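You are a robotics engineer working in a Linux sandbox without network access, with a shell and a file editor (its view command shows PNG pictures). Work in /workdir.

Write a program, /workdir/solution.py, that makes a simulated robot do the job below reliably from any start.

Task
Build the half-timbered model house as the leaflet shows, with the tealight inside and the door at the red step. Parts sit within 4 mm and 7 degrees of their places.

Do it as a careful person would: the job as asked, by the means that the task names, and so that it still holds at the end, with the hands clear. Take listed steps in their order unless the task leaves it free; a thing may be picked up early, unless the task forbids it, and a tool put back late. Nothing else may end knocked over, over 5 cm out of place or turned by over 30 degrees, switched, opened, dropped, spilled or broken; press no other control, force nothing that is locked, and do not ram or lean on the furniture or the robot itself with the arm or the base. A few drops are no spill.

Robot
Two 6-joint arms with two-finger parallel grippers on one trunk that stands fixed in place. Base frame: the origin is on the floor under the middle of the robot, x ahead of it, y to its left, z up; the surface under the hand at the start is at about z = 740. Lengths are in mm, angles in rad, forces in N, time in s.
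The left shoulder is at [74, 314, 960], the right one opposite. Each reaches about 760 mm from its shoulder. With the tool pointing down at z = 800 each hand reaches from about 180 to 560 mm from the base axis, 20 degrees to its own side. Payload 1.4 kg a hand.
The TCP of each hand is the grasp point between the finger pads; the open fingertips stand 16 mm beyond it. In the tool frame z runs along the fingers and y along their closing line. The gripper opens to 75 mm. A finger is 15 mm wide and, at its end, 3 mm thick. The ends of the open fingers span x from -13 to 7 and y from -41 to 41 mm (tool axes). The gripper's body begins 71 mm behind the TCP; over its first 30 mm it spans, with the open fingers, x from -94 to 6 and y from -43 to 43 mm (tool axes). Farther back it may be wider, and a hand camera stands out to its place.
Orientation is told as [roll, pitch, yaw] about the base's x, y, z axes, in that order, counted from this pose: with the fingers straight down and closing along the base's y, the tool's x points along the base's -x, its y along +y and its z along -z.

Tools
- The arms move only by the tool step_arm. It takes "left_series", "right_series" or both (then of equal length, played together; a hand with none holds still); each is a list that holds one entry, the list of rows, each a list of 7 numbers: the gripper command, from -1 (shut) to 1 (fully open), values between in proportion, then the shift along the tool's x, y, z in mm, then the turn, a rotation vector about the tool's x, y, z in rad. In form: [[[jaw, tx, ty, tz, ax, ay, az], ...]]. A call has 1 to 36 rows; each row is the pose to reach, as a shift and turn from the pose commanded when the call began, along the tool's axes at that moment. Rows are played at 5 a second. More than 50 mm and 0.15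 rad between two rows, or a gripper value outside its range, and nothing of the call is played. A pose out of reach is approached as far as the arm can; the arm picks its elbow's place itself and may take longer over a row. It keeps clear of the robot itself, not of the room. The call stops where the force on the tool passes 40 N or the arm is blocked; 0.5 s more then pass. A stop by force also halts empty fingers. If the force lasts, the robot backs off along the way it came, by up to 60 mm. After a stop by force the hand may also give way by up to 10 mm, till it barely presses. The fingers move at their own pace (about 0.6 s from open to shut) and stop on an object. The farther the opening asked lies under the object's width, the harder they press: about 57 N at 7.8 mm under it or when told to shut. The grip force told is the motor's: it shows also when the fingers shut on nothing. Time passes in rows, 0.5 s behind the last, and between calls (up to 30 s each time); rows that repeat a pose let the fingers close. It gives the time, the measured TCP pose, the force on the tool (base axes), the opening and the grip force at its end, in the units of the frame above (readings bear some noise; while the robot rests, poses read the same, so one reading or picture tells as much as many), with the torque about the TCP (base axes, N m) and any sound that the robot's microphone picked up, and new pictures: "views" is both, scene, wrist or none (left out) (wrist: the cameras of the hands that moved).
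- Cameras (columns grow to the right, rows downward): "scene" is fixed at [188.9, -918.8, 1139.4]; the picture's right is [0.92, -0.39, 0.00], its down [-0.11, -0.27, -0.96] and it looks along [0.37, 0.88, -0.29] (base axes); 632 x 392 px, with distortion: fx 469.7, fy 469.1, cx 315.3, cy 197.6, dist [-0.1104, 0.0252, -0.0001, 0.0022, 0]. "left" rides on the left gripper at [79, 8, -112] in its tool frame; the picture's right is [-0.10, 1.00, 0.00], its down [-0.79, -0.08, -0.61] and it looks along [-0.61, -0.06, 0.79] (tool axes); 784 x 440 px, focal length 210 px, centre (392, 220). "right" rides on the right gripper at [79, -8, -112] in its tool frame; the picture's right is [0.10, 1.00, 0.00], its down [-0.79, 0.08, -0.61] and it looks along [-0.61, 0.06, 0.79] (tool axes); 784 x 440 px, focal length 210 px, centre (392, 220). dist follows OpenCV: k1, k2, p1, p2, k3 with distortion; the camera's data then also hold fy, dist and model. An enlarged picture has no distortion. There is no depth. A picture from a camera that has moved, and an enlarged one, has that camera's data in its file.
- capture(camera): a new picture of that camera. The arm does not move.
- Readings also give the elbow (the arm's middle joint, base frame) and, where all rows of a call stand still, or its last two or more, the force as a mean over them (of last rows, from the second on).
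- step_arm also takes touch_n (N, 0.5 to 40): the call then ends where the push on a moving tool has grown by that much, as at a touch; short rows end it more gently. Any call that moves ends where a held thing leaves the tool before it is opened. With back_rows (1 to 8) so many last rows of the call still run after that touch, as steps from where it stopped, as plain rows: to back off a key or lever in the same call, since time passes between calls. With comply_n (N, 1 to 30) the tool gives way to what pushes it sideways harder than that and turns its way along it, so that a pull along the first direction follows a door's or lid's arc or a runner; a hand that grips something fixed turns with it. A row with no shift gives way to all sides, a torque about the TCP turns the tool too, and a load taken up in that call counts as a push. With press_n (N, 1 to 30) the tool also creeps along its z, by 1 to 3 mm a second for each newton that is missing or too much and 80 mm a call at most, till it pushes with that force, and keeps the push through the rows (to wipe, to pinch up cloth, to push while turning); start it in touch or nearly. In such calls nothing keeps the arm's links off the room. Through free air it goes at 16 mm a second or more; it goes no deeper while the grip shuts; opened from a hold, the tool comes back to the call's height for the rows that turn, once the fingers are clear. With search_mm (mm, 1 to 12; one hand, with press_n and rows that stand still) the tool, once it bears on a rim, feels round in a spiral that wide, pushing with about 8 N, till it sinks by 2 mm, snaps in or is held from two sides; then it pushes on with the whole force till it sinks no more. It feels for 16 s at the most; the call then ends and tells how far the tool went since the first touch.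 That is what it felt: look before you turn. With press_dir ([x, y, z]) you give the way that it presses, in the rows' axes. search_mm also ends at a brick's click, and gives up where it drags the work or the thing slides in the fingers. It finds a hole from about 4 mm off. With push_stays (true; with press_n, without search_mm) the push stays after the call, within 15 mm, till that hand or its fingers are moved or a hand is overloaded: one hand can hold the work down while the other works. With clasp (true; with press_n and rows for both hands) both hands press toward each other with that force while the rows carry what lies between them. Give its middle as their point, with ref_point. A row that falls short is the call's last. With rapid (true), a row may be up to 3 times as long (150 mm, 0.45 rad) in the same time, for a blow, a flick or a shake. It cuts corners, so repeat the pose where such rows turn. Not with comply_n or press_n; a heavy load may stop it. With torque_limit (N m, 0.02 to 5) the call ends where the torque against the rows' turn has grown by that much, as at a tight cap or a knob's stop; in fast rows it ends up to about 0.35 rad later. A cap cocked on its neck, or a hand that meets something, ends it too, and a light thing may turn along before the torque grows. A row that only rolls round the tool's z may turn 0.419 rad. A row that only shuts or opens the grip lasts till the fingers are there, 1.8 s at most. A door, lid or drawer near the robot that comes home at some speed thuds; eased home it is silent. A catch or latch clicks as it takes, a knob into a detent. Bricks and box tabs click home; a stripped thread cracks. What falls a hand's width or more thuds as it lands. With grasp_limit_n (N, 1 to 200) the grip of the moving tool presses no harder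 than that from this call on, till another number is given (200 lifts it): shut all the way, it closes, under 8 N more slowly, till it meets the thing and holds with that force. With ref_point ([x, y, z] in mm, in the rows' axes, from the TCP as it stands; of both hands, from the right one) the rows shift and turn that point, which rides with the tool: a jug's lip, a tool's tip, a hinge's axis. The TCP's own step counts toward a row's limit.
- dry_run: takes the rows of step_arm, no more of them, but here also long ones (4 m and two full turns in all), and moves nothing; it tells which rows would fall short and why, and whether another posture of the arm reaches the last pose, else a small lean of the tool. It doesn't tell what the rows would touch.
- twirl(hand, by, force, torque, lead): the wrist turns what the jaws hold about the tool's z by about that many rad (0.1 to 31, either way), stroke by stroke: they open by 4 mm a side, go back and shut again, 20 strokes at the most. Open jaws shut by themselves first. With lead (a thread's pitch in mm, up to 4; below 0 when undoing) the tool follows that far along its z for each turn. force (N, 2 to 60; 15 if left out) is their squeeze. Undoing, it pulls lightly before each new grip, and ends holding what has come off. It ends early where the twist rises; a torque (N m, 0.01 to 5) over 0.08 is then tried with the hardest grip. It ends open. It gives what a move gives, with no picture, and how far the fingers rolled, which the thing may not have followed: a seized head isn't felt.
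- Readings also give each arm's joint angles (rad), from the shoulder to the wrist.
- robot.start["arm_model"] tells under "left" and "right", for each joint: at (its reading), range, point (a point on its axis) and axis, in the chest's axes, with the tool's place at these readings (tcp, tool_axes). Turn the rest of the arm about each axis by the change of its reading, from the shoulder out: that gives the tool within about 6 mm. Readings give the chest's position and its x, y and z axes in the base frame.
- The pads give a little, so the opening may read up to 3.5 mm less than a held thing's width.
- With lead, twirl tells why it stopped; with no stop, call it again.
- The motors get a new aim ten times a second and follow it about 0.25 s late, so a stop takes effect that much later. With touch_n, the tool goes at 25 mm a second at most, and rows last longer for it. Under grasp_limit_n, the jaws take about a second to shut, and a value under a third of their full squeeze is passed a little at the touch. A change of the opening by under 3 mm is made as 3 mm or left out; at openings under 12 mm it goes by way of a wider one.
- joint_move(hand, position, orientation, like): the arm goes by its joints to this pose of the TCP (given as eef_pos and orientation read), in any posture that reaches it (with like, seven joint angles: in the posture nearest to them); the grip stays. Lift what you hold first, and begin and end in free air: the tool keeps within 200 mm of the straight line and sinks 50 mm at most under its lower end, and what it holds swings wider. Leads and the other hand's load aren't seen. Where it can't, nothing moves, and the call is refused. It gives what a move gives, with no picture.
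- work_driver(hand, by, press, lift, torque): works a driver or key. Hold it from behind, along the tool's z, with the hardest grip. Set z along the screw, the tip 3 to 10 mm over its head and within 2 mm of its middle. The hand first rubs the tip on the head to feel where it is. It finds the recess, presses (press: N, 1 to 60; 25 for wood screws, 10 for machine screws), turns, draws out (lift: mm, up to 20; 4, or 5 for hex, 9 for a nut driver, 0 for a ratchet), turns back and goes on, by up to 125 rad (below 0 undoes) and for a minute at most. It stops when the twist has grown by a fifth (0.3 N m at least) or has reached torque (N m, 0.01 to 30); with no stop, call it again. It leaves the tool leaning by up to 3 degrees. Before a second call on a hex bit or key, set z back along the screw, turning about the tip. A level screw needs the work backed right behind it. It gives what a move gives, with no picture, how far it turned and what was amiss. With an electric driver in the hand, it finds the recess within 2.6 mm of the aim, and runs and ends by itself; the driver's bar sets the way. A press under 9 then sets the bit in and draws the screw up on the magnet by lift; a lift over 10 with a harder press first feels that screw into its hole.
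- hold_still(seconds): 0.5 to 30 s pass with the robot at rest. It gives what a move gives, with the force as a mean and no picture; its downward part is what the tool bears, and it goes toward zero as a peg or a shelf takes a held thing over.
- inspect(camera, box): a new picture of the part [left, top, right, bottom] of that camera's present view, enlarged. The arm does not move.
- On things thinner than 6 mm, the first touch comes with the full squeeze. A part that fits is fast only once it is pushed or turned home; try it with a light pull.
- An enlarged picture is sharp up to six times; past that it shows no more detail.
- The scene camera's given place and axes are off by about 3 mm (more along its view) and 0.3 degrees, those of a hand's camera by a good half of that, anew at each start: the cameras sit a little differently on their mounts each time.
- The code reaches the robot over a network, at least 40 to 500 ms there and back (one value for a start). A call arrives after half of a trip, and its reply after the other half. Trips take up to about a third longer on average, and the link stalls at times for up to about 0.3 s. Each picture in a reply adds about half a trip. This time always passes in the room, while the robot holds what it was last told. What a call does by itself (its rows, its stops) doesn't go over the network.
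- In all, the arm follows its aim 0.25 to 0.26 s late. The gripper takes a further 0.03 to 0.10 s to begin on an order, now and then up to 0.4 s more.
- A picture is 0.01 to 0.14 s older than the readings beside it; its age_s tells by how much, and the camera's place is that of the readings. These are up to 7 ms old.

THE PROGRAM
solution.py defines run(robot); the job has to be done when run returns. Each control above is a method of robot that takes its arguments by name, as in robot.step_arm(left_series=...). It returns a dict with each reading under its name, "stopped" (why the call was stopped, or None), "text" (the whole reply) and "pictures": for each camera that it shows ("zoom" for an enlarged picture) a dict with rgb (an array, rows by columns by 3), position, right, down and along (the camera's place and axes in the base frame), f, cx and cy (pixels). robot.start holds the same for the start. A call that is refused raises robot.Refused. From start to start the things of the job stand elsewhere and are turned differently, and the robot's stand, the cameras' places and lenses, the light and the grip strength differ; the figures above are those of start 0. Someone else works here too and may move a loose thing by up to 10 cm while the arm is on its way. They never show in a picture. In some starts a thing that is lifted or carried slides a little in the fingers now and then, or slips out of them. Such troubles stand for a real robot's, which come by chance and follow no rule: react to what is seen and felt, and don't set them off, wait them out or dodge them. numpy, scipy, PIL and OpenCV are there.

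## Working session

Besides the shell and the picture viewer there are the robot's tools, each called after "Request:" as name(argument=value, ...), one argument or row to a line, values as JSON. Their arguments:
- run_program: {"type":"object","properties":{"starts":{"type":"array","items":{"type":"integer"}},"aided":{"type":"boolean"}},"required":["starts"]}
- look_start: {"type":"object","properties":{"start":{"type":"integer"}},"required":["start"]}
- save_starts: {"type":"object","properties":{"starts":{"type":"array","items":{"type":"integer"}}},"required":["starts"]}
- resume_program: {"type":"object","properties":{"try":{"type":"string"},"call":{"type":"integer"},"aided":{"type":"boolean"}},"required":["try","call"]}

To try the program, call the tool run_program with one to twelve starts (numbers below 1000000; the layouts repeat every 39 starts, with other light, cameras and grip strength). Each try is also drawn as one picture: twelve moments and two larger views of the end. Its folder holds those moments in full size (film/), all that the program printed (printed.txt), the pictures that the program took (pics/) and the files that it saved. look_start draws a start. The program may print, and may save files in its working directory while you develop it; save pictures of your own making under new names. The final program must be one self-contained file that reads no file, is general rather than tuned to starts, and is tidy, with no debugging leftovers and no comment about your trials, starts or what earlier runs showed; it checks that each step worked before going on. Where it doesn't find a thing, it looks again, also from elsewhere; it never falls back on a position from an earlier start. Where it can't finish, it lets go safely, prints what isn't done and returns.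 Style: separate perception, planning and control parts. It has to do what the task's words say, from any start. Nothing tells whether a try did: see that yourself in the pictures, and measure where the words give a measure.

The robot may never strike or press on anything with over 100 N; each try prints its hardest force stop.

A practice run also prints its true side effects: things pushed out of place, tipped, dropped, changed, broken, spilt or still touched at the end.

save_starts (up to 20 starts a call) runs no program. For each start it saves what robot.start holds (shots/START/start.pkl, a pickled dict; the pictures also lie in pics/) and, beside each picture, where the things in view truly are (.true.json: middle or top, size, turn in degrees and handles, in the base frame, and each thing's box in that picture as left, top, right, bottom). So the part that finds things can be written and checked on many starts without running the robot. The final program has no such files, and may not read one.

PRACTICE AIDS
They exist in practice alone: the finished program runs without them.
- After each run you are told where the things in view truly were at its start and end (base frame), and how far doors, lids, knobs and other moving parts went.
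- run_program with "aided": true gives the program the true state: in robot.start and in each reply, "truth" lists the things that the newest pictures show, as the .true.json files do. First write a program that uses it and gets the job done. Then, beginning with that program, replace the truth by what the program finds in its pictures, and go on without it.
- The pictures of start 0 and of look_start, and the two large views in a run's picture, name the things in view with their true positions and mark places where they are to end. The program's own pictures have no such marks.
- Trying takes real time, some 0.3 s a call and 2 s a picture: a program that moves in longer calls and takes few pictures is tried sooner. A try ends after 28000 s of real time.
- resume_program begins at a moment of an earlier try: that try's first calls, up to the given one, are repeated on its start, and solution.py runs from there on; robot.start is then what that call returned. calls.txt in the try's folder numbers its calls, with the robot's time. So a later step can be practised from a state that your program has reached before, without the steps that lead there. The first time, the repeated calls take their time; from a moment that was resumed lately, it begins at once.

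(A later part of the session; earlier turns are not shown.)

```bash
cd /workdir && wc -l src/*.py && ls dev runs | head -100
```

```text
    17 src/00_head.py
   268 src/10_geometry.py
   250 src/20_parts.py
    99 src/25_arm.py
   204 src/30_vision.py
   149 src/35_search.py
   220 src/40_world.py
   173 src/45_sight.py
    65 src/47_ground.py
   164 src/50_room.py
   405 src/55_plan.py
   275 src/56_shove.py
   124 src/57_site.py
   164 src/60_control.py
    71 src/65_crew.py
   186 src/68_lookout.py
   221 src/70_skills.py
   118 src/80_job.py
  3173 total
dev:
all.sh
ba.py
base0.py
base1.py
calls.py
ed.py
exp_far.py
fall.py
first.py
geometry_old.py
hook.py
kin0.py
lenient.py
lib.py
mock.py
models.py
multi.py
new.py
plan.py
q.py
seg.sh
shoves.py
snap.py
stat.py
state.py
sum.py
surv.py
tru.py
vision_old.py

runs:
002_start1
004_start0
005_start0
006_start0
007_start0
008_start0
009_start0
009_start1
009_start2
010_start0
010_start1
010_start10
010_start11
010_start2
010_start3
010_start4
010_start5
010_start6
010_start7
010_start8
010_start9
011_start0
011_start5
012_start12
012_start13
012_start14
012_start15
012_start16
012_start17
012_start18
012_start19
013_start12
013_start13
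013_start14
013_start15
014_start14
014_start15
015_start16
015_start17
015_start18
015_start19
015_start20
015_start21
015_start22
015_start23
015_start24
015_start25
016_start10
016_start26
016_start27
016_start28
016_start29
016_start3
016_start30
016_start31
016_start32
016_start33
016_start34
016_start9
017_start16
017_start17
017_start18
017_start19
017_start22
017_start26
017_start28
017_start31
017_start35
```

```bash
cd /workdir && cat src/80_job.py src/70_skills.py
```

```text
# ======================================================================
# The job: the leaflet's steps in their order, and what to do when one goes wrong
# ======================================================================

MOST_SITE_STEPS, MOST_STROKES = 16, 8
MOST_STEPS, MOST_SETBACKS = 30, 10  # for one part


class Job:
    def __init__(self, robot):
        self.crew = Crew(robot)
        self.world, self.planner = self.crew.world, self.crew.planner
        self.lookout = Lookout(self.crew)
        self.builder = Builder(self.crew, self.lookout)
        self.plinth, self.setbacks = self.world.things[0], 0
        self.goals = [(kind, Goal(self.plinth, place, kind.depth, True)) for step in LEAFLET for kind, place in step]

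    def open_goals(self):
        filled = [(thing.kind, thing.seat.place) for thing in self.world.things if thing.built]
        return [(kind, goal) for kind, goal in self.goals
                if not any(other is kind and gap(place, goal.place)[0] < 1 for other, place in filled)]

    def attempt(self, step, *arguments):
        """Does a step; after trouble, finds out where things are."""
        lost = None
        try:
            return step(*arguments)
        except Trouble as trouble:
            print(f"Setback: {trouble}.")
            self.setbacks += 1
            if isinstance(trouble, Missing):
                lost = trouble.thing
        for hand in self.world.hands:
            if self.crew.held(hand) and not self.builder.has_grip(hand):
                lost = self.crew.held(hand)
        return lost and self.attempt(self.lookout.search, lost)

    def carry_out(self, move):
        if isinstance(move, Shove):
            self.builder.shove(move)
        elif isinstance(move, Raking):
            self.builder.take(move.post, move.taking)
            for _ in range(MOST_STROKES):
                if not (shove := plan_fetch(self.planner, move.thing, Pusher(move.taking.hand, move.post.kind, move.post.place))):
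                    break
                self.builder.shove(shove)
                self.builder.check_grip(move.taking.hand)
        else:
            self.builder.take(move.thing, move.taking)
            self.builder.set_down(move.thing, move.setting)

    def put_away(self, goals=()):
        """Sets down a part that is still in a hand: at one of the goals, or else on a rest. Tells whether there was one."""
        for hand in self.world.hands:
            if thing := self.crew.held(hand):
                standing = self.planner.standing()
                choices = [[each for kind, goal in goals if kind is thing.kind for each in goal.variants(kind)],
                           self.planner.rests_for(thing, standing),
                           *(self.planner.table_rests(thing.kind, standing, turn) for turn in (*thing.kind.falls, np.eye(3)))]
                settings = (self.planner.setting_for(hand, thing, each) for each in choices[np.clip(thing.fumbles - 2, 0, 2):])
                if not (setting := next(filter(None, settings), None)):
                    raise Trouble(f"there is no way to set the {thing.kind.name} down")
                self.builder.set_down(thing, setting)
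                return True
        return False

    def bring_plinth_nearer(self):
        """Does the next move toward a site where the arms reach the whole house; tells whether it is there."""
        if not self.plinth.known:
            raise Missing(self.plinth)
        if self.put_away():
            return False
        move, site = plan_site(self.planner, self.plinth)
        self.crew.choose_waiting(site)
        if move:
            self.carry_out(move)
        return move is None

    def advance(self, kind, goals):
        """Does the next move toward having a part of this kind built in."""
        if self.put_away([(kind, goal) for goal in goals]):
            return
        things = [thing for thing in self.world.things if thing.kind is kind and not thing.built]
        for thing in [self.plinth] + things:
            if not thing.known:
                raise Missing(base_of(thing))
        if not (move := plan_move(self.planner, things, goals)):
            raise Trouble(f"there is no way to build the {kind.name} in")
        self.carry_out(move)

    def build(self):
        for _ in range(MOST_SITE_STEPS):
            if self.attempt(self.bring_plinth_nearer):
                break
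        steps, least = 0, np.inf
        while left := self.open_goals():
            if len(left) < least:
                steps, self.setbacks, least = 0, 0, len(left)
            if steps >= MOST_STEPS or self.setbacks >= MOST_SETBACKS:
                break
            kind, steps = left[0][0], steps + 1
            self.attempt(self.advance, kind, [goal for each, goal in left if each is kind])

    def finish(self):
        for _ in range(4):
            self.attempt(self.put_away)
        for hand in self.world.hands:
            self.attempt(self.crew.step_aside, hand)
        left = self.open_goals()
        print("Not built in: " + ", ".join(kind.name for kind, _ in left) + "." if left else "The house is built.")


def run(robot):
    cv2.setNumThreads(1)
    job = Job(robot)
    job.lookout.survey()
    job.build()
    job.finish()
# ======================================================================
# Control: shoving a thing, taking a part, and setting it into its place
# ======================================================================

GENTLE_GRIP, FULL_GRIP = 15, 200
DABS = 15
DAB_DEPTH = 3.8
MOST_TRIM = np.array([2.5, 2.5, 0.03])


class Insertion:
    """Lowers a held part into its seat, dabbing until it finds the way in."""

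    def __init__(self, crew, hand, thing, goal):
        self.world, self.arm, self.thing, self.goal = crew.world, crew.arms[hand], thing, goal
        self.way_in = np.r_[ENTRY_SHIFTS.get(thing.kind, (0, 0)), 0.0] if goal.final else np.zeros(3)
        self.aside, self.trim = self.way_in, np.zeros(3)  # in x, y and yaw: where it aims, and what the arm needs on top
        self.lag = 2.3  # so far the part stays over its command on the way down
        self.misses, self.rng = 0, crew.rng

    @property
    def offset(self):
        return inverse(self.world.seat_pose(self.thing.kind, self.goal)) @ self.thing.pose

    @property
    def height(self):
        return self.offset[2, 3]

    @property
    def foot(self):
        return apply(self.thing.place, (0, 0, self.thing.kind.hull.low[2]))

    def tool_at(self, height):
        x, y, yaw = self.aside + self.trim
        return self.world.seat_pose(self.thing.kind, self.goal) @ flat_pose(x, y, height, yaw) @ inverse(self.thing.place)

    def hover(self, height, **options):
        self.arm.settle(self.tool_at(height), self.foot, **options)

    def lower(self, heights, force=0.0):
        forces = np.outer(np.linspace(0, force, len(heights)), -self.goal.pose[:3, 2])
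        self.arm.press([self.tool_at(height - self.lag) for height in heights], forces, self.foot)
        self.world.loosen(self.thing, between_pads(self.thing, 0.3, 0.4 * DEG))
        for touched in self.world.carriers(self.thing.kind):
            self.world.loosen(touched, spread(0.15, 0.15, 0, 0.15 * DEG, 0.15 * DEG, 0.1 * DEG))
        self.world.loosen(self.goal.support, sliding(self.goal.support, 0.2, 0.1 * DEG))

    def is_past(self, rim):
        return self.height < rim - 1.3

    def is_astray(self):
        return abs(self.offset[0, 3]) > SIDE_PLAY.get(self.thing.kind, np.inf)

    def aim_anew(self, rim):
        """Learns from a dab that met the rim, and aims a little elsewhere."""
        self.misses += 1
        miss = np.r_[self.offset[:2, 3], yaw_of(self.offset)] - self.aside
        self.trim = np.clip(self.trim - 0.4 * np.clip(miss, -MOST_TRIM, MOST_TRIM), -MOST_TRIM, MOST_TRIM)
        self.aside = self.way_in + self.rng.uniform(-1, 1, 3) * (1, 1, 0.008) * min(0.3 * (self.misses - 1), 2.2)
        self.lag = min(self.lag + 0.7 * max(self.height - rim - 0.8, 0), 5.5)

    def dab(self, rim):
        """Comes down lightly on a rim; tells whether the part went past it."""
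        top, bottom = np.clip(self.height, rim, rim + 2) + 3 + self.lag, max(rim - DAB_DEPTH, -1.0)
        self.lower(np.r_[top, top, top, np.linspace(top, bottom, 9)[1:], bottom, bottom])
        return self.is_past(rim)

    def sink(self):
        """Follows the guides down; tells whether the part is near enough home to be let go."""
        stride, force = 5.0, 0.0
        while self.height > 1.5 and force < 4 and not self.is_astray():
            before = self.height
            self.lower(np.linspace(before, max(before - stride, -1.0), 7)[1:], force)
            if self.height < before - min(0.3 * stride, 0.5 * before):
                stride = 16.0
            elif self.height > self.goal.depth - 3:
                return False
            else:
                stride, force = 5.0, force + 1.5
        if self.height > min(0.35 * self.goal.depth + 0.6, 7) or self.is_astray():
            return False
        self.aside = self.aside - 1.2 * self.way_in
        self.lower(np.linspace(self.height, -1.0, 6), 0.7)
        return True


class Builder:
    def __init__(self, crew, lookout):
        self.crew, self.lookout, self.world, self.arms = crew, lookout, crew.world, crew.arms
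        self.gripped = 0.0  # the opening at which the fingers last met a part

    def check_place(self, hand, thing, must_show):
        before = thing.pose
        there = self.lookout.locate(hand, thing)
        if there is False or must_show and not there:
            raise Missing(base_of(thing))
        distance, angle = offset_between(thing.kind, thing.pose, before)
        if distance > 14 or angle > 10 * DEG:
            raise Trouble(f"the {base_of(thing).kind.name} stands elsewhere now")

    def reach_for(self, hand, thing, station, approach):
        """Brings the tool to a pose that is given in a thing's frame."""
        arm, way = self.arms[hand], approach.corners[-1]
        self.crew.make_way_for(hand)
        self.crew.go_to(hand, joints_for(shifted(thing.pose @ station, way), hand.side), approach.opening)
        self.check_place(hand, thing, True)
        above = shifted(thing.pose @ station, way)
        with self.crew.way_out(hand, above):
            arm.glide(above, shifted(thing.pose @ station, unit(way) * 6))
            self.check_place(hand, thing, False)
            arm.settle(thing.pose @ station, within=2.0, tries=2)

    def shove(self, shove):
        """Pushes a thing over the table with the shut fingers, and looks where it has got to."""
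        hand, thing, arm = shove.hand, shove.thing, self.arms[shove.hand]
        self.reach_for(hand, thing, shifted(shove.tools[0], 5 * UP), shove.approach)
        first = thing.pose
        tools = first @ shove.tools
        with contextlib.suppress(Trouble):
            arm.push(tools, shove.tip, 0.6 * thing.kind.weight, min(0.6 * thing.kind.weight, 1.5))
        arm.relax()
        start, end, tip = (apply(tool, shove.tip) for tool in (tools[0], tools[-1], hand.pose))
        share = np.clip((tip - start) @ (end - start) / ((end - start) @ (end - start)), 0, 1.3)
        self.world.reset(thing, None, first @ blend(np.eye(4), shove.path[-1], share), sliding(thing, 4, 4 * DEG, 0.3))
        apart = shifted(hand.pose, 3 * UP + SHOVE_GAP * unit((tools[-2] - tools[-1])[:3, 3]))
        arm.glide(apart, shifted(apart, shove.retreat.corners[-1]))
        if not self.lookout.locate(hand, thing, (12, 14 * DEG)):
            self.lookout.search(thing)
        if gap(thing.pose, first)[0] < 0.2 * gap(shove.path[-1], np.eye(4))[0]:
            thing.futile.add((hand, shove.contact))

    def take(self, thing, taking):
        """Grips a part and lifts it into free air."""
        hand, arm = taking.hand, self.arms[taking.hand]
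        thing.haunts, thing.fumbles = [Goal(thing.support, thing.place, guided_depth(thing))] * (thing.support is not None), 0
        self.reach_for(hand, thing, taking.station, taking.approach)
        arm.set_jaw(0, grasp_limit_n=GENTLE_GRIP if thing.kind is TEALIGHT else FULL_GRIP)
        if not max(taking.width - 5.5, 1.0) < hand.opening < taking.width + 3:
            arm.set_jaw(taking.approach.opening)
            arm.glide(shifted(hand.pose, taking.approach.corners[-1]))
            self.world.loosen(base_of(thing), sliding(base_of(thing), 4, 4 * DEG))
            raise Missing(thing)
        if thing.support is not None:
            self.world.loosen(thing.support, sliding(thing.support, 1.0, 0.5 * DEG))
        self.world.hand_over(thing, hand)
        self.centre_in_hand(thing, taking)
        self.gripped = hand.opening
        lift = [shifted(hand.pose, corner) for corner in taking.lift.corners]
        with self.crew.way_out(hand, lift[-1]):
            arm.glide(*lift)
        self.check_grip(hand)

    def centre_in_hand(self, thing, taking):
        """The closing fingers have centred the part and set it square between them."""
        slack = gap(taking.grip, taking.station)[1] > 1e-3
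        if slack:
            thing.place = inverse(taking.grip) @ taking.station @ thing.place
        self.world.loosen(thing, between_pads(thing, 2.5 if slack else 0.7, (4 if slack else 1) * DEG, 5, 5 * DEG))
        information = np.linalg.inv(between_pads(thing, 300, 3, 0.3, 0.5 * DEG))
        self.world.absorb(thing, taking.hand, inverse(taking.grip), information)

    def has_grip(self, hand):
        return max(self.gripped - 5.0, 1.0) < hand.opening < self.gripped + 5.0

    def check_grip(self, hand):
        if not self.has_grip(hand):
            raise Trouble(f"the {self.crew.held(hand).kind.name} has left the fingers")

    def set_down(self, thing, setting):
        """Carries a held part to its goal and lets it go there."""
        hand, goal, arm = setting.hand, setting.goal, self.arms[setting.hand]
        thing.haunts, thing.fumbles = [goal] * (goal.support is not None) + thing.haunts[-1:], thing.fumbles + 1
        self.crew.make_way_for(hand)
        self.crew.go_to(hand, joints_for(shifted(goal.pose @ inverse(thing.place), setting.entry.corners[-1]), hand.side))
        self.check_grip(hand)
        if goal.final:
            self.crew.post_watcher(hand, thing, setting)
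        self.lookout.sight_work(hand, thing, goal, False)
        if np.any(np.greater(gap(inverse(thing.place), setting.grip), (9, 7 * DEG))):
            raise Trouble(f"the {thing.kind.name} has shifted in the fingers")
        with self.crew.way_out(hand, *(shifted(goal.pose @ inverse(thing.place), corner) for corner in setting.entry.corners)):
            if goal.support is None:
                self.lay_down(hand, goal.pose @ inverse(thing.place))
            else:
                self.insert(hand, thing, goal, setting.entry)
        arm.relax()
        arm.set_jaw(setting.retreat.opening)
        self.world.hand_over(thing, goal.support)
        arm.glide(shifted(hand.pose, setting.retreat.corners[-1]))
        if goal.support is None:
            level = rot_z(yaw_of(thing.pose @ inverse(goal.pose))) @ goal.pose[:3, :3]
            self.world.reset(thing, None, pose((*thing.pose[:2, 3], goal.pose[2, 3]), level), sliding(thing, 2, 2 * DEG, 0.3))
        else:
            self.lookout.confirm(hand, thing, goal)

    def lay_down(self, hand, tool):
        self.arms[hand].settle(shifted(tool, 2 * ENTRY_GAP * UP), tries=1)
        self.arms[hand].press(shifted(tool, np.outer(np.linspace(2, -3.3, 7), UP)), np.outer(np.linspace(0, 0.5, 7), -UP))

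    def insert(self, hand, thing, goal, entry):
        insertion, rims = Insertion(self.crew, hand, thing, goal), [goal.depth]
        if goal.depth > 50 and np.hypot(*np.subtract(*entry.corners)[:2]) < 1:
            rims = [*PEG_TOPS, goal.depth]
        elif goal.depth > 50:
            self.arms[hand].settle(shifted(insertion.tool_at(0), entry.corners[-1]), insertion.foot, 1.5)
        insertion.hover(rims[0] + 2 * ENTRY_GAP, tries=1)
        missed = None
        for _ in range(DABS + len(rims)):
            self.lookout.sight_work(hand, thing, goal, True)
            self.check_grip(hand)
            if missed is not None:
                insertion.aim_anew(missed)
            rim = next((each for each in rims if not insertion.is_past(each)), goal.depth)
            missed = None if insertion.dab(rim) else rim
            if missed is None and rim == goal.depth:
                if insertion.sink():
                    return
                missed = rim
                if insertion.height < rim - 6:
                    self.arms[hand].glide(insertion.tool_at(rim + ENTRY_GAP))
        raise Trouble(f"the {thing.kind.name} doesn't go into its place")
```

```bash
cd /workdir && cat src/68_lookout.py src/65_crew.py
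```

```text
# ======================================================================
# Perception at work: finding the kit, and checking each step
# ======================================================================

SURVEY_POSES = [(-3 * DEG, 270, 1015), (25 * DEG, 370, 1105)]  # lean, reach and height of the tools
LOOK_SPOTS = [(x, y, TABLE_Z) for x in (620, 350) for y in (-400, -50, 100, 450)]
LOOSE_KINDS = (PLINTH, PANEL_RACK, POST_RACK, FRAME, ROOF, ROOF, GABLE, GABLE, RIDGE, CHIMNEY, TEALIGHT)
UNSEEN = pose((0, 0, -5000))
IN_RACK = spread(0.4, 0.4, 0.2, 1 * DEG, 1 * DEG, 2 * DEG)
SEATED = spread(0.6, 0.6, 0.2, 0.5 * DEG, 0.5 * DEG, 1.5 * DEG)
ASTRAY = spread([3] * 3, [5 * DEG] * 3)
SEARCH_RADIUS = 160.0


def sliding(thing, shift, turn, rise=0.0):
    """The doubt that comes of sliding over the table, in the thing's axes."""
    axes = adjoint(pose(rotation=thing.pose[:3, :3].T))
    return axes @ spread(shift, shift, rise, rise / 170, rise / 170, turn) @ axes.T


def between_pads(thing, shift, turn, across=0.0, tilt=0.0):
    """The doubt that comes of sliding between the fingers, in the thing's axes."""
    axes = adjoint(inverse(thing.place) @ pose((0, 0, PAD)))
    return axes @ spread(shift, across, shift, tilt, turn, tilt) @ axes.T


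def corners_of(thing):
    return apply(thing.pose, thing.kind.hull.corners)


def base_of(thing):
    """The thing that stands on the table, with this one on it."""
    return thing if thing.support is None else base_of(thing.support)


def offset_between(kind, place, other):
    """How far the middle of a thing lies from where it would at another pose, and how far it is turned."""
    middle = pose(kind.shape.middle)
    distance, angle = min((gap(place @ middle, other @ turn @ middle) for turn in kind.turns), key=lambda each: each[1])
    if kind.shape.round_about_z:
        angle = np.arccos(min(1.0, place[:3, 2] @ other[:3, 2]))
    return distance, angle


class Lookout:
    def __init__(self, crew):
        self.crew, self.world, self.cameras, self.sight = crew, crew.world, crew.cameras, Sight(crew.world)
        for kind in LOOSE_KINDS:
            thing = self.world.add_thing(kind, None, UNSEEN, ON_TABLE)
            for racked, place in RACKED.get(kind, ()):
                self.world.add_thing(racked, thing, place, IN_RACK)

    def survey(self):
        """Finds the kit on the table; looks from more places for what doesn't show at first."""
        planner, views = self.crew.planner, []
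        for lean, reach, height in SURVEY_POSES:
            for hand, arm in self.crew.arms.items():
                tool = pose(arm_base(hand.side) * [1, 1, 0] + (reach, 0, height), rot_y(-lean) @ FINGERS_DOWN)
                with contextlib.suppress(Trouble):
                    arm.travel([hand.joints, joints_for(tool, hand.side)])
                views.append(self.cameras[hand].wide_view())
                planner.waiting[hand] = hand.joints
        missing = [thing for thing in self.world.things if thing.support is None and not self.sight.find(views, thing)]
        planner.ground = Ground(self.sight, views)
        for spot in LOOK_SPOTS:
            if missing and (view := self.view_from_elsewhere(np.array(spot))):
                views.append(view)
                missing = [thing for thing in missing if not self.sight.find([view], thing)]
                planner.ground = Ground(self.sight, views)

    def view_from_elsewhere(self, spot, distance=380.0, radius=SEARCH_RADIUS):
        """A view of the table round a spot, from a new place each time; None if no hand gets there."""
        for hand in sorted(self.world.hands, key=lambda hand: hand.side * spot[1] + self.crew.rng.normal(0, 80)):
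            last = unit(hand.camera.pose[:3, 3] - spot)
            joints = viewpoint(self.crew.planner.room(hand), self.crew.cover(hand), spot, distance, 55 * DEG, self.crew.rng,
                               lambda q, cameras: 12 * np.maximum(unit(cameras - spot) @ last - 0.8, 0))
            with contextlib.suppress(Trouble):
                if joints is not None:
                    self.crew.make_way_for(hand)
                    self.crew.go_to(hand, joints)
                    return self.view_round(hand, spot, radius)
        return None

    def view_round(self, hand, spot, radius=SEARCH_RADIUS):
        return self.cameras[hand].view_of(np.c_[circle(radius, *spot[:2], 8), np.full(8, TABLE_Z + 30)], 0)

    def looks(self, spot):
        """Views round a spot, if there is one, and then of the whole table; each with the distance to search within."""
        if spot is not None:
            yield [self.view_round(hand, spot) for hand in self.world.hands], SEARCH_RADIUS
        for each, radius in [(spot, SEARCH_RADIUS)] * 3 * (spot is not None) + [(np.array(each), np.inf) for each in LOOK_SPOTS]:
            if view := self.view_from_elsewhere(each):
                yield [view], radius

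    def search(self, thing):
        """Looks for a thing in the seats that it may have dropped into, near where it was, and then everywhere."""
        spot = np.r_[apply(thing.pose, thing.kind.shape.middle)[:2], TABLE_Z] if thing.known else None
        boards = [each for each in self.world.things if each.kind in BOARD_TOPS and each.known and thing.kind.holds]
        floors = Room(None, np.full(MAP_SIZE, TABLE_Z), self.crew.planner.standing([thing] + self.world.riders(thing))).heights
        thing.seat = None
        if thing.kind.holds:
            self.world.reset(thing, None, UNSEEN, ON_TABLE)
        for views, radius in self.looks(spot):
            for goal in thing.haunts:
                if self.shows_at(views, thing, goal, SURE_FIT):
                    return self.accept(thing, goal)
                self.world.reset(thing, None, UNSEEN, ON_TABLE)

            def allowed(points):
                near = spot is None or np.linalg.norm(points[:, :2] - spot[:2], axis=1) < radius
                return near & in_work_area(points) & (look_up(floors, points) > points[:, 2] - 5)

            if self.sight.find(views, thing, allowed, boards) and self.look_closer(thing):
                return
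            if thing.kind.holds:
                self.world.reset(thing, None, UNSEEN, ON_TABLE)
        self.world.reset(thing, None, UNSEEN, ON_TABLE)

    def look_closer(self, thing):
        """Measures a part that seems to have fallen from near by, from two sides; tells whether it is there."""
        if stands_on_table(thing.kind, thing.pose) and not thing.kind.slender:
            return True
        views = []
        for _ in range(2):
            view = self.view_from_elsewhere(apply(thing.pose, thing.kind.shape.middle), 240, 80)
            there = view and self.sight.follow(view, thing, spread([4] * 3, [6 * DEG] * 3))
            if there is False:
                return False
            views += [view] * bool(there)
        if views and thing.kind in (CORNER_POST, WALL_POST):
            self.sight.pick_turn(views, thing, np.arange(4 // len(thing.kind.turns)) * np.pi / 2)
        return bool(views)

    def locate(self, hand, thing, leeway=(10, 7 * DEG)):
        """Measures a thing that a hand works on; tells whether it is there, or None if it is hidden."""
        base = base_of(thing)
        view = self.cameras[hand].view_of(np.vstack([corners_of(thing), corners_of(base)]), 10 + leeway[0])
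        there = self.sight.follow(view, base, sliding(base, *leeway))
        if there and base is not thing:
            self.sight.follow(view, thing, least=POOR_FIT)
        return there

    def sight_work(self, hand, thing, goal, close):
        """Measures a held part against the place where it goes, with both cameras."""
        support, corners = goal.support, thing.kind.hull.corners
        foot = corners[corners[:, 2] < 20]
        points = np.vstack([apply(thing.pose, foot if close else corners), apply(goal.pose @ pose((0, 0, goal.depth)), foot)])
        view = self.cameras[hand].view_of(points if close or support is None else np.vstack([points, corners_of(support)]),
                                          35 if close else 10)
        if support is not None and self.sight.follow(view, support, sliding(support, 8, 5 * DEG)) is False and not close:
            raise Missing(support)
        found = self.sight_part(view, thing, goal, between_pads(thing, 4, 8 * DEG))
        if not found:
            found = self.sight.follow(view, thing, between_pads(thing, 9, 22 * DEG))
        if goal.final:
            view = self.cameras[self.crew.other(hand)].view_of(np.vstack([points, corners_of(support)]), 10)
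            found = self.sight.follow(view, support) and self.sight_part(view, thing, goal) or found
        if found is False and support is not None:
            raise Trouble(f"the {thing.kind.name} doesn't show in the hand")

    def sight_part(self, view, thing, goal, leeway=None):
        for carrier in self.world.carriers(thing.kind) if goal.final else ():
            self.sight.follow(view, carrier)
        return self.sight.follow(view, thing, leeway)

    def shows_at(self, views, thing, goal, least=GOOD_FIT):
        """Takes a part to stand at a goal, and tells whether the views show it there or close by."""
        support = goal.support
        self.world.reset(thing, support, inverse(support.pose) @ self.world.seat_pose(thing.kind, goal), SEATED)
        return any([self.sight.follow(view, support, sliding(support, 8, 5 * DEG)) is not False
                    and self.sight.follow(view, thing, ASTRAY, least, 0.1) for view in views])

    @staticmethod
    def accept(thing, goal):
        distance, angle = offset_between(thing.kind, thing.pose, goal.pose)
        if distance > 3.5 or angle > 6 * DEG:
            raise Trouble(f"the {thing.kind.name} stands {distance:.1f} mm and {angle / DEG:.0f} degrees off")
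        thing.seat = goal if goal.final else None

    def confirm(self, hand, thing, goal):
        """Looks whether a part that was let go stands at its goal."""
        points = np.vstack([corners_of(thing), corners_of(goal.support)])
        views = [self.cameras[each].view_of(points) for each in [hand, self.crew.other(hand)][:1 + goal.final]]
        if not self.shows_at(views, thing, goal):
            raise Missing(thing)
        self.accept(thing, goal)
# ======================================================================
# Control: both arms, and their ways through free air
# ======================================================================


class Crew:
    def __init__(self, robot):
        self.world = world = World()
        self.arms = {hand: Arm(robot, world, hand) for hand in map(world.add_hand, ("left", "right"))}
        self.cameras = {hand: Camera(robot, world, hand) for hand in world.hands}
        self.planner, self.rng = Planner(world), np.random.default_rng(1)

    def other(self, hand):
        return self.world.hands[1 - self.world.hands.index(hand)]

    def held(self, hand):
        return next(iter(self.world.riders(hand)), None)

    def cover(self, hand, opening=None):
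        """Points that stand for the hand and what it holds."""
        movers = hand_bodies(hand.opening) + ([] if opening is None else hand_bodies(opening)[:2])
        return cover_of(movers + [(thing.kind.hull, thing.place) for thing in self.world.riders(hand)])

    def go_to(self, hand, joints, opening=None):
        room = self.planner.room(hand, other_joints=[self.other(hand).joints])
        corners, dip = room.route(hand.joints, joints, self.cover(hand, opening), self.rng)
        if dip > TRAVEL_GAP / 2:
            raise Trouble(f"the {hand.name} arm has no clear way")
        self.arms[hand].travel(corners, opening)

    def step_aside(self, hand):
        """Sends a hand to where it waits and watches."""
        if np.abs(hand.joints - self.planner.waiting[hand]).max() > 0.1:
            self.go_to(hand, self.planner.waiting[hand], None if self.held(hand) else FULL_OPENING)

    def make_way_for(self, hand):
        """Has the other hand step aside; if this one is in its way, this one goes first."""
        try:
            self.step_aside(self.other(hand))
        except Trouble:
            self.step_aside(hand)
            self.step_aside(self.other(hand))

    def post_watcher(self, hand, thing, setting):
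        """Has the other hand look at a held part's goal from the side that this hand's camera can't see."""
        watcher, goal = self.other(hand), setting.goal
        tool = goal.pose @ inverse(thing.place)
        postures = [hand.joints] + [joints_for(each, hand.side) for each in (tool, shifted(tool, setting.retreat.corners[-1]))]
        room = self.planner.room(watcher, other_joints=postures)
        screens = [Body(each.kind.hull, each.pose) for each in self.world.things if each.built]
        screens += [Body(shape, shifted(tool, goal.depth * goal.way_out) @ inner) for shape, inner in hand_bodies(hand.opening)[2:]]
        points = apply(shifted(goal.pose, (goal.depth + ENTRY_GAP) * goal.way_out), self.rng.choice(thing.kind.hull.cover, 10))
        joints = watching_joints(room, points, tool[:3, 1], screens, self.rng)
        if joints is not None:
            with contextlib.suppress(Trouble):
                self.go_to(watcher, joints)

    def choose_waiting(self, house):
        for hand in self.world.hands:
            joints = waiting_joints(self.planner.room(hand), house, np.random.default_rng(0))
            self.planner.waiting[hand] = self.planner.waiting[hand] if joints is None else joints

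    @contextlib.contextmanager
    def way_out(self, hand, *tools):
        """On trouble in close quarters, the hand backs out through these poses."""
        try:
            yield
        except Trouble:
            with contextlib.suppress(Trouble):
                self.arms[hand].glide(*tools)
            raise
```

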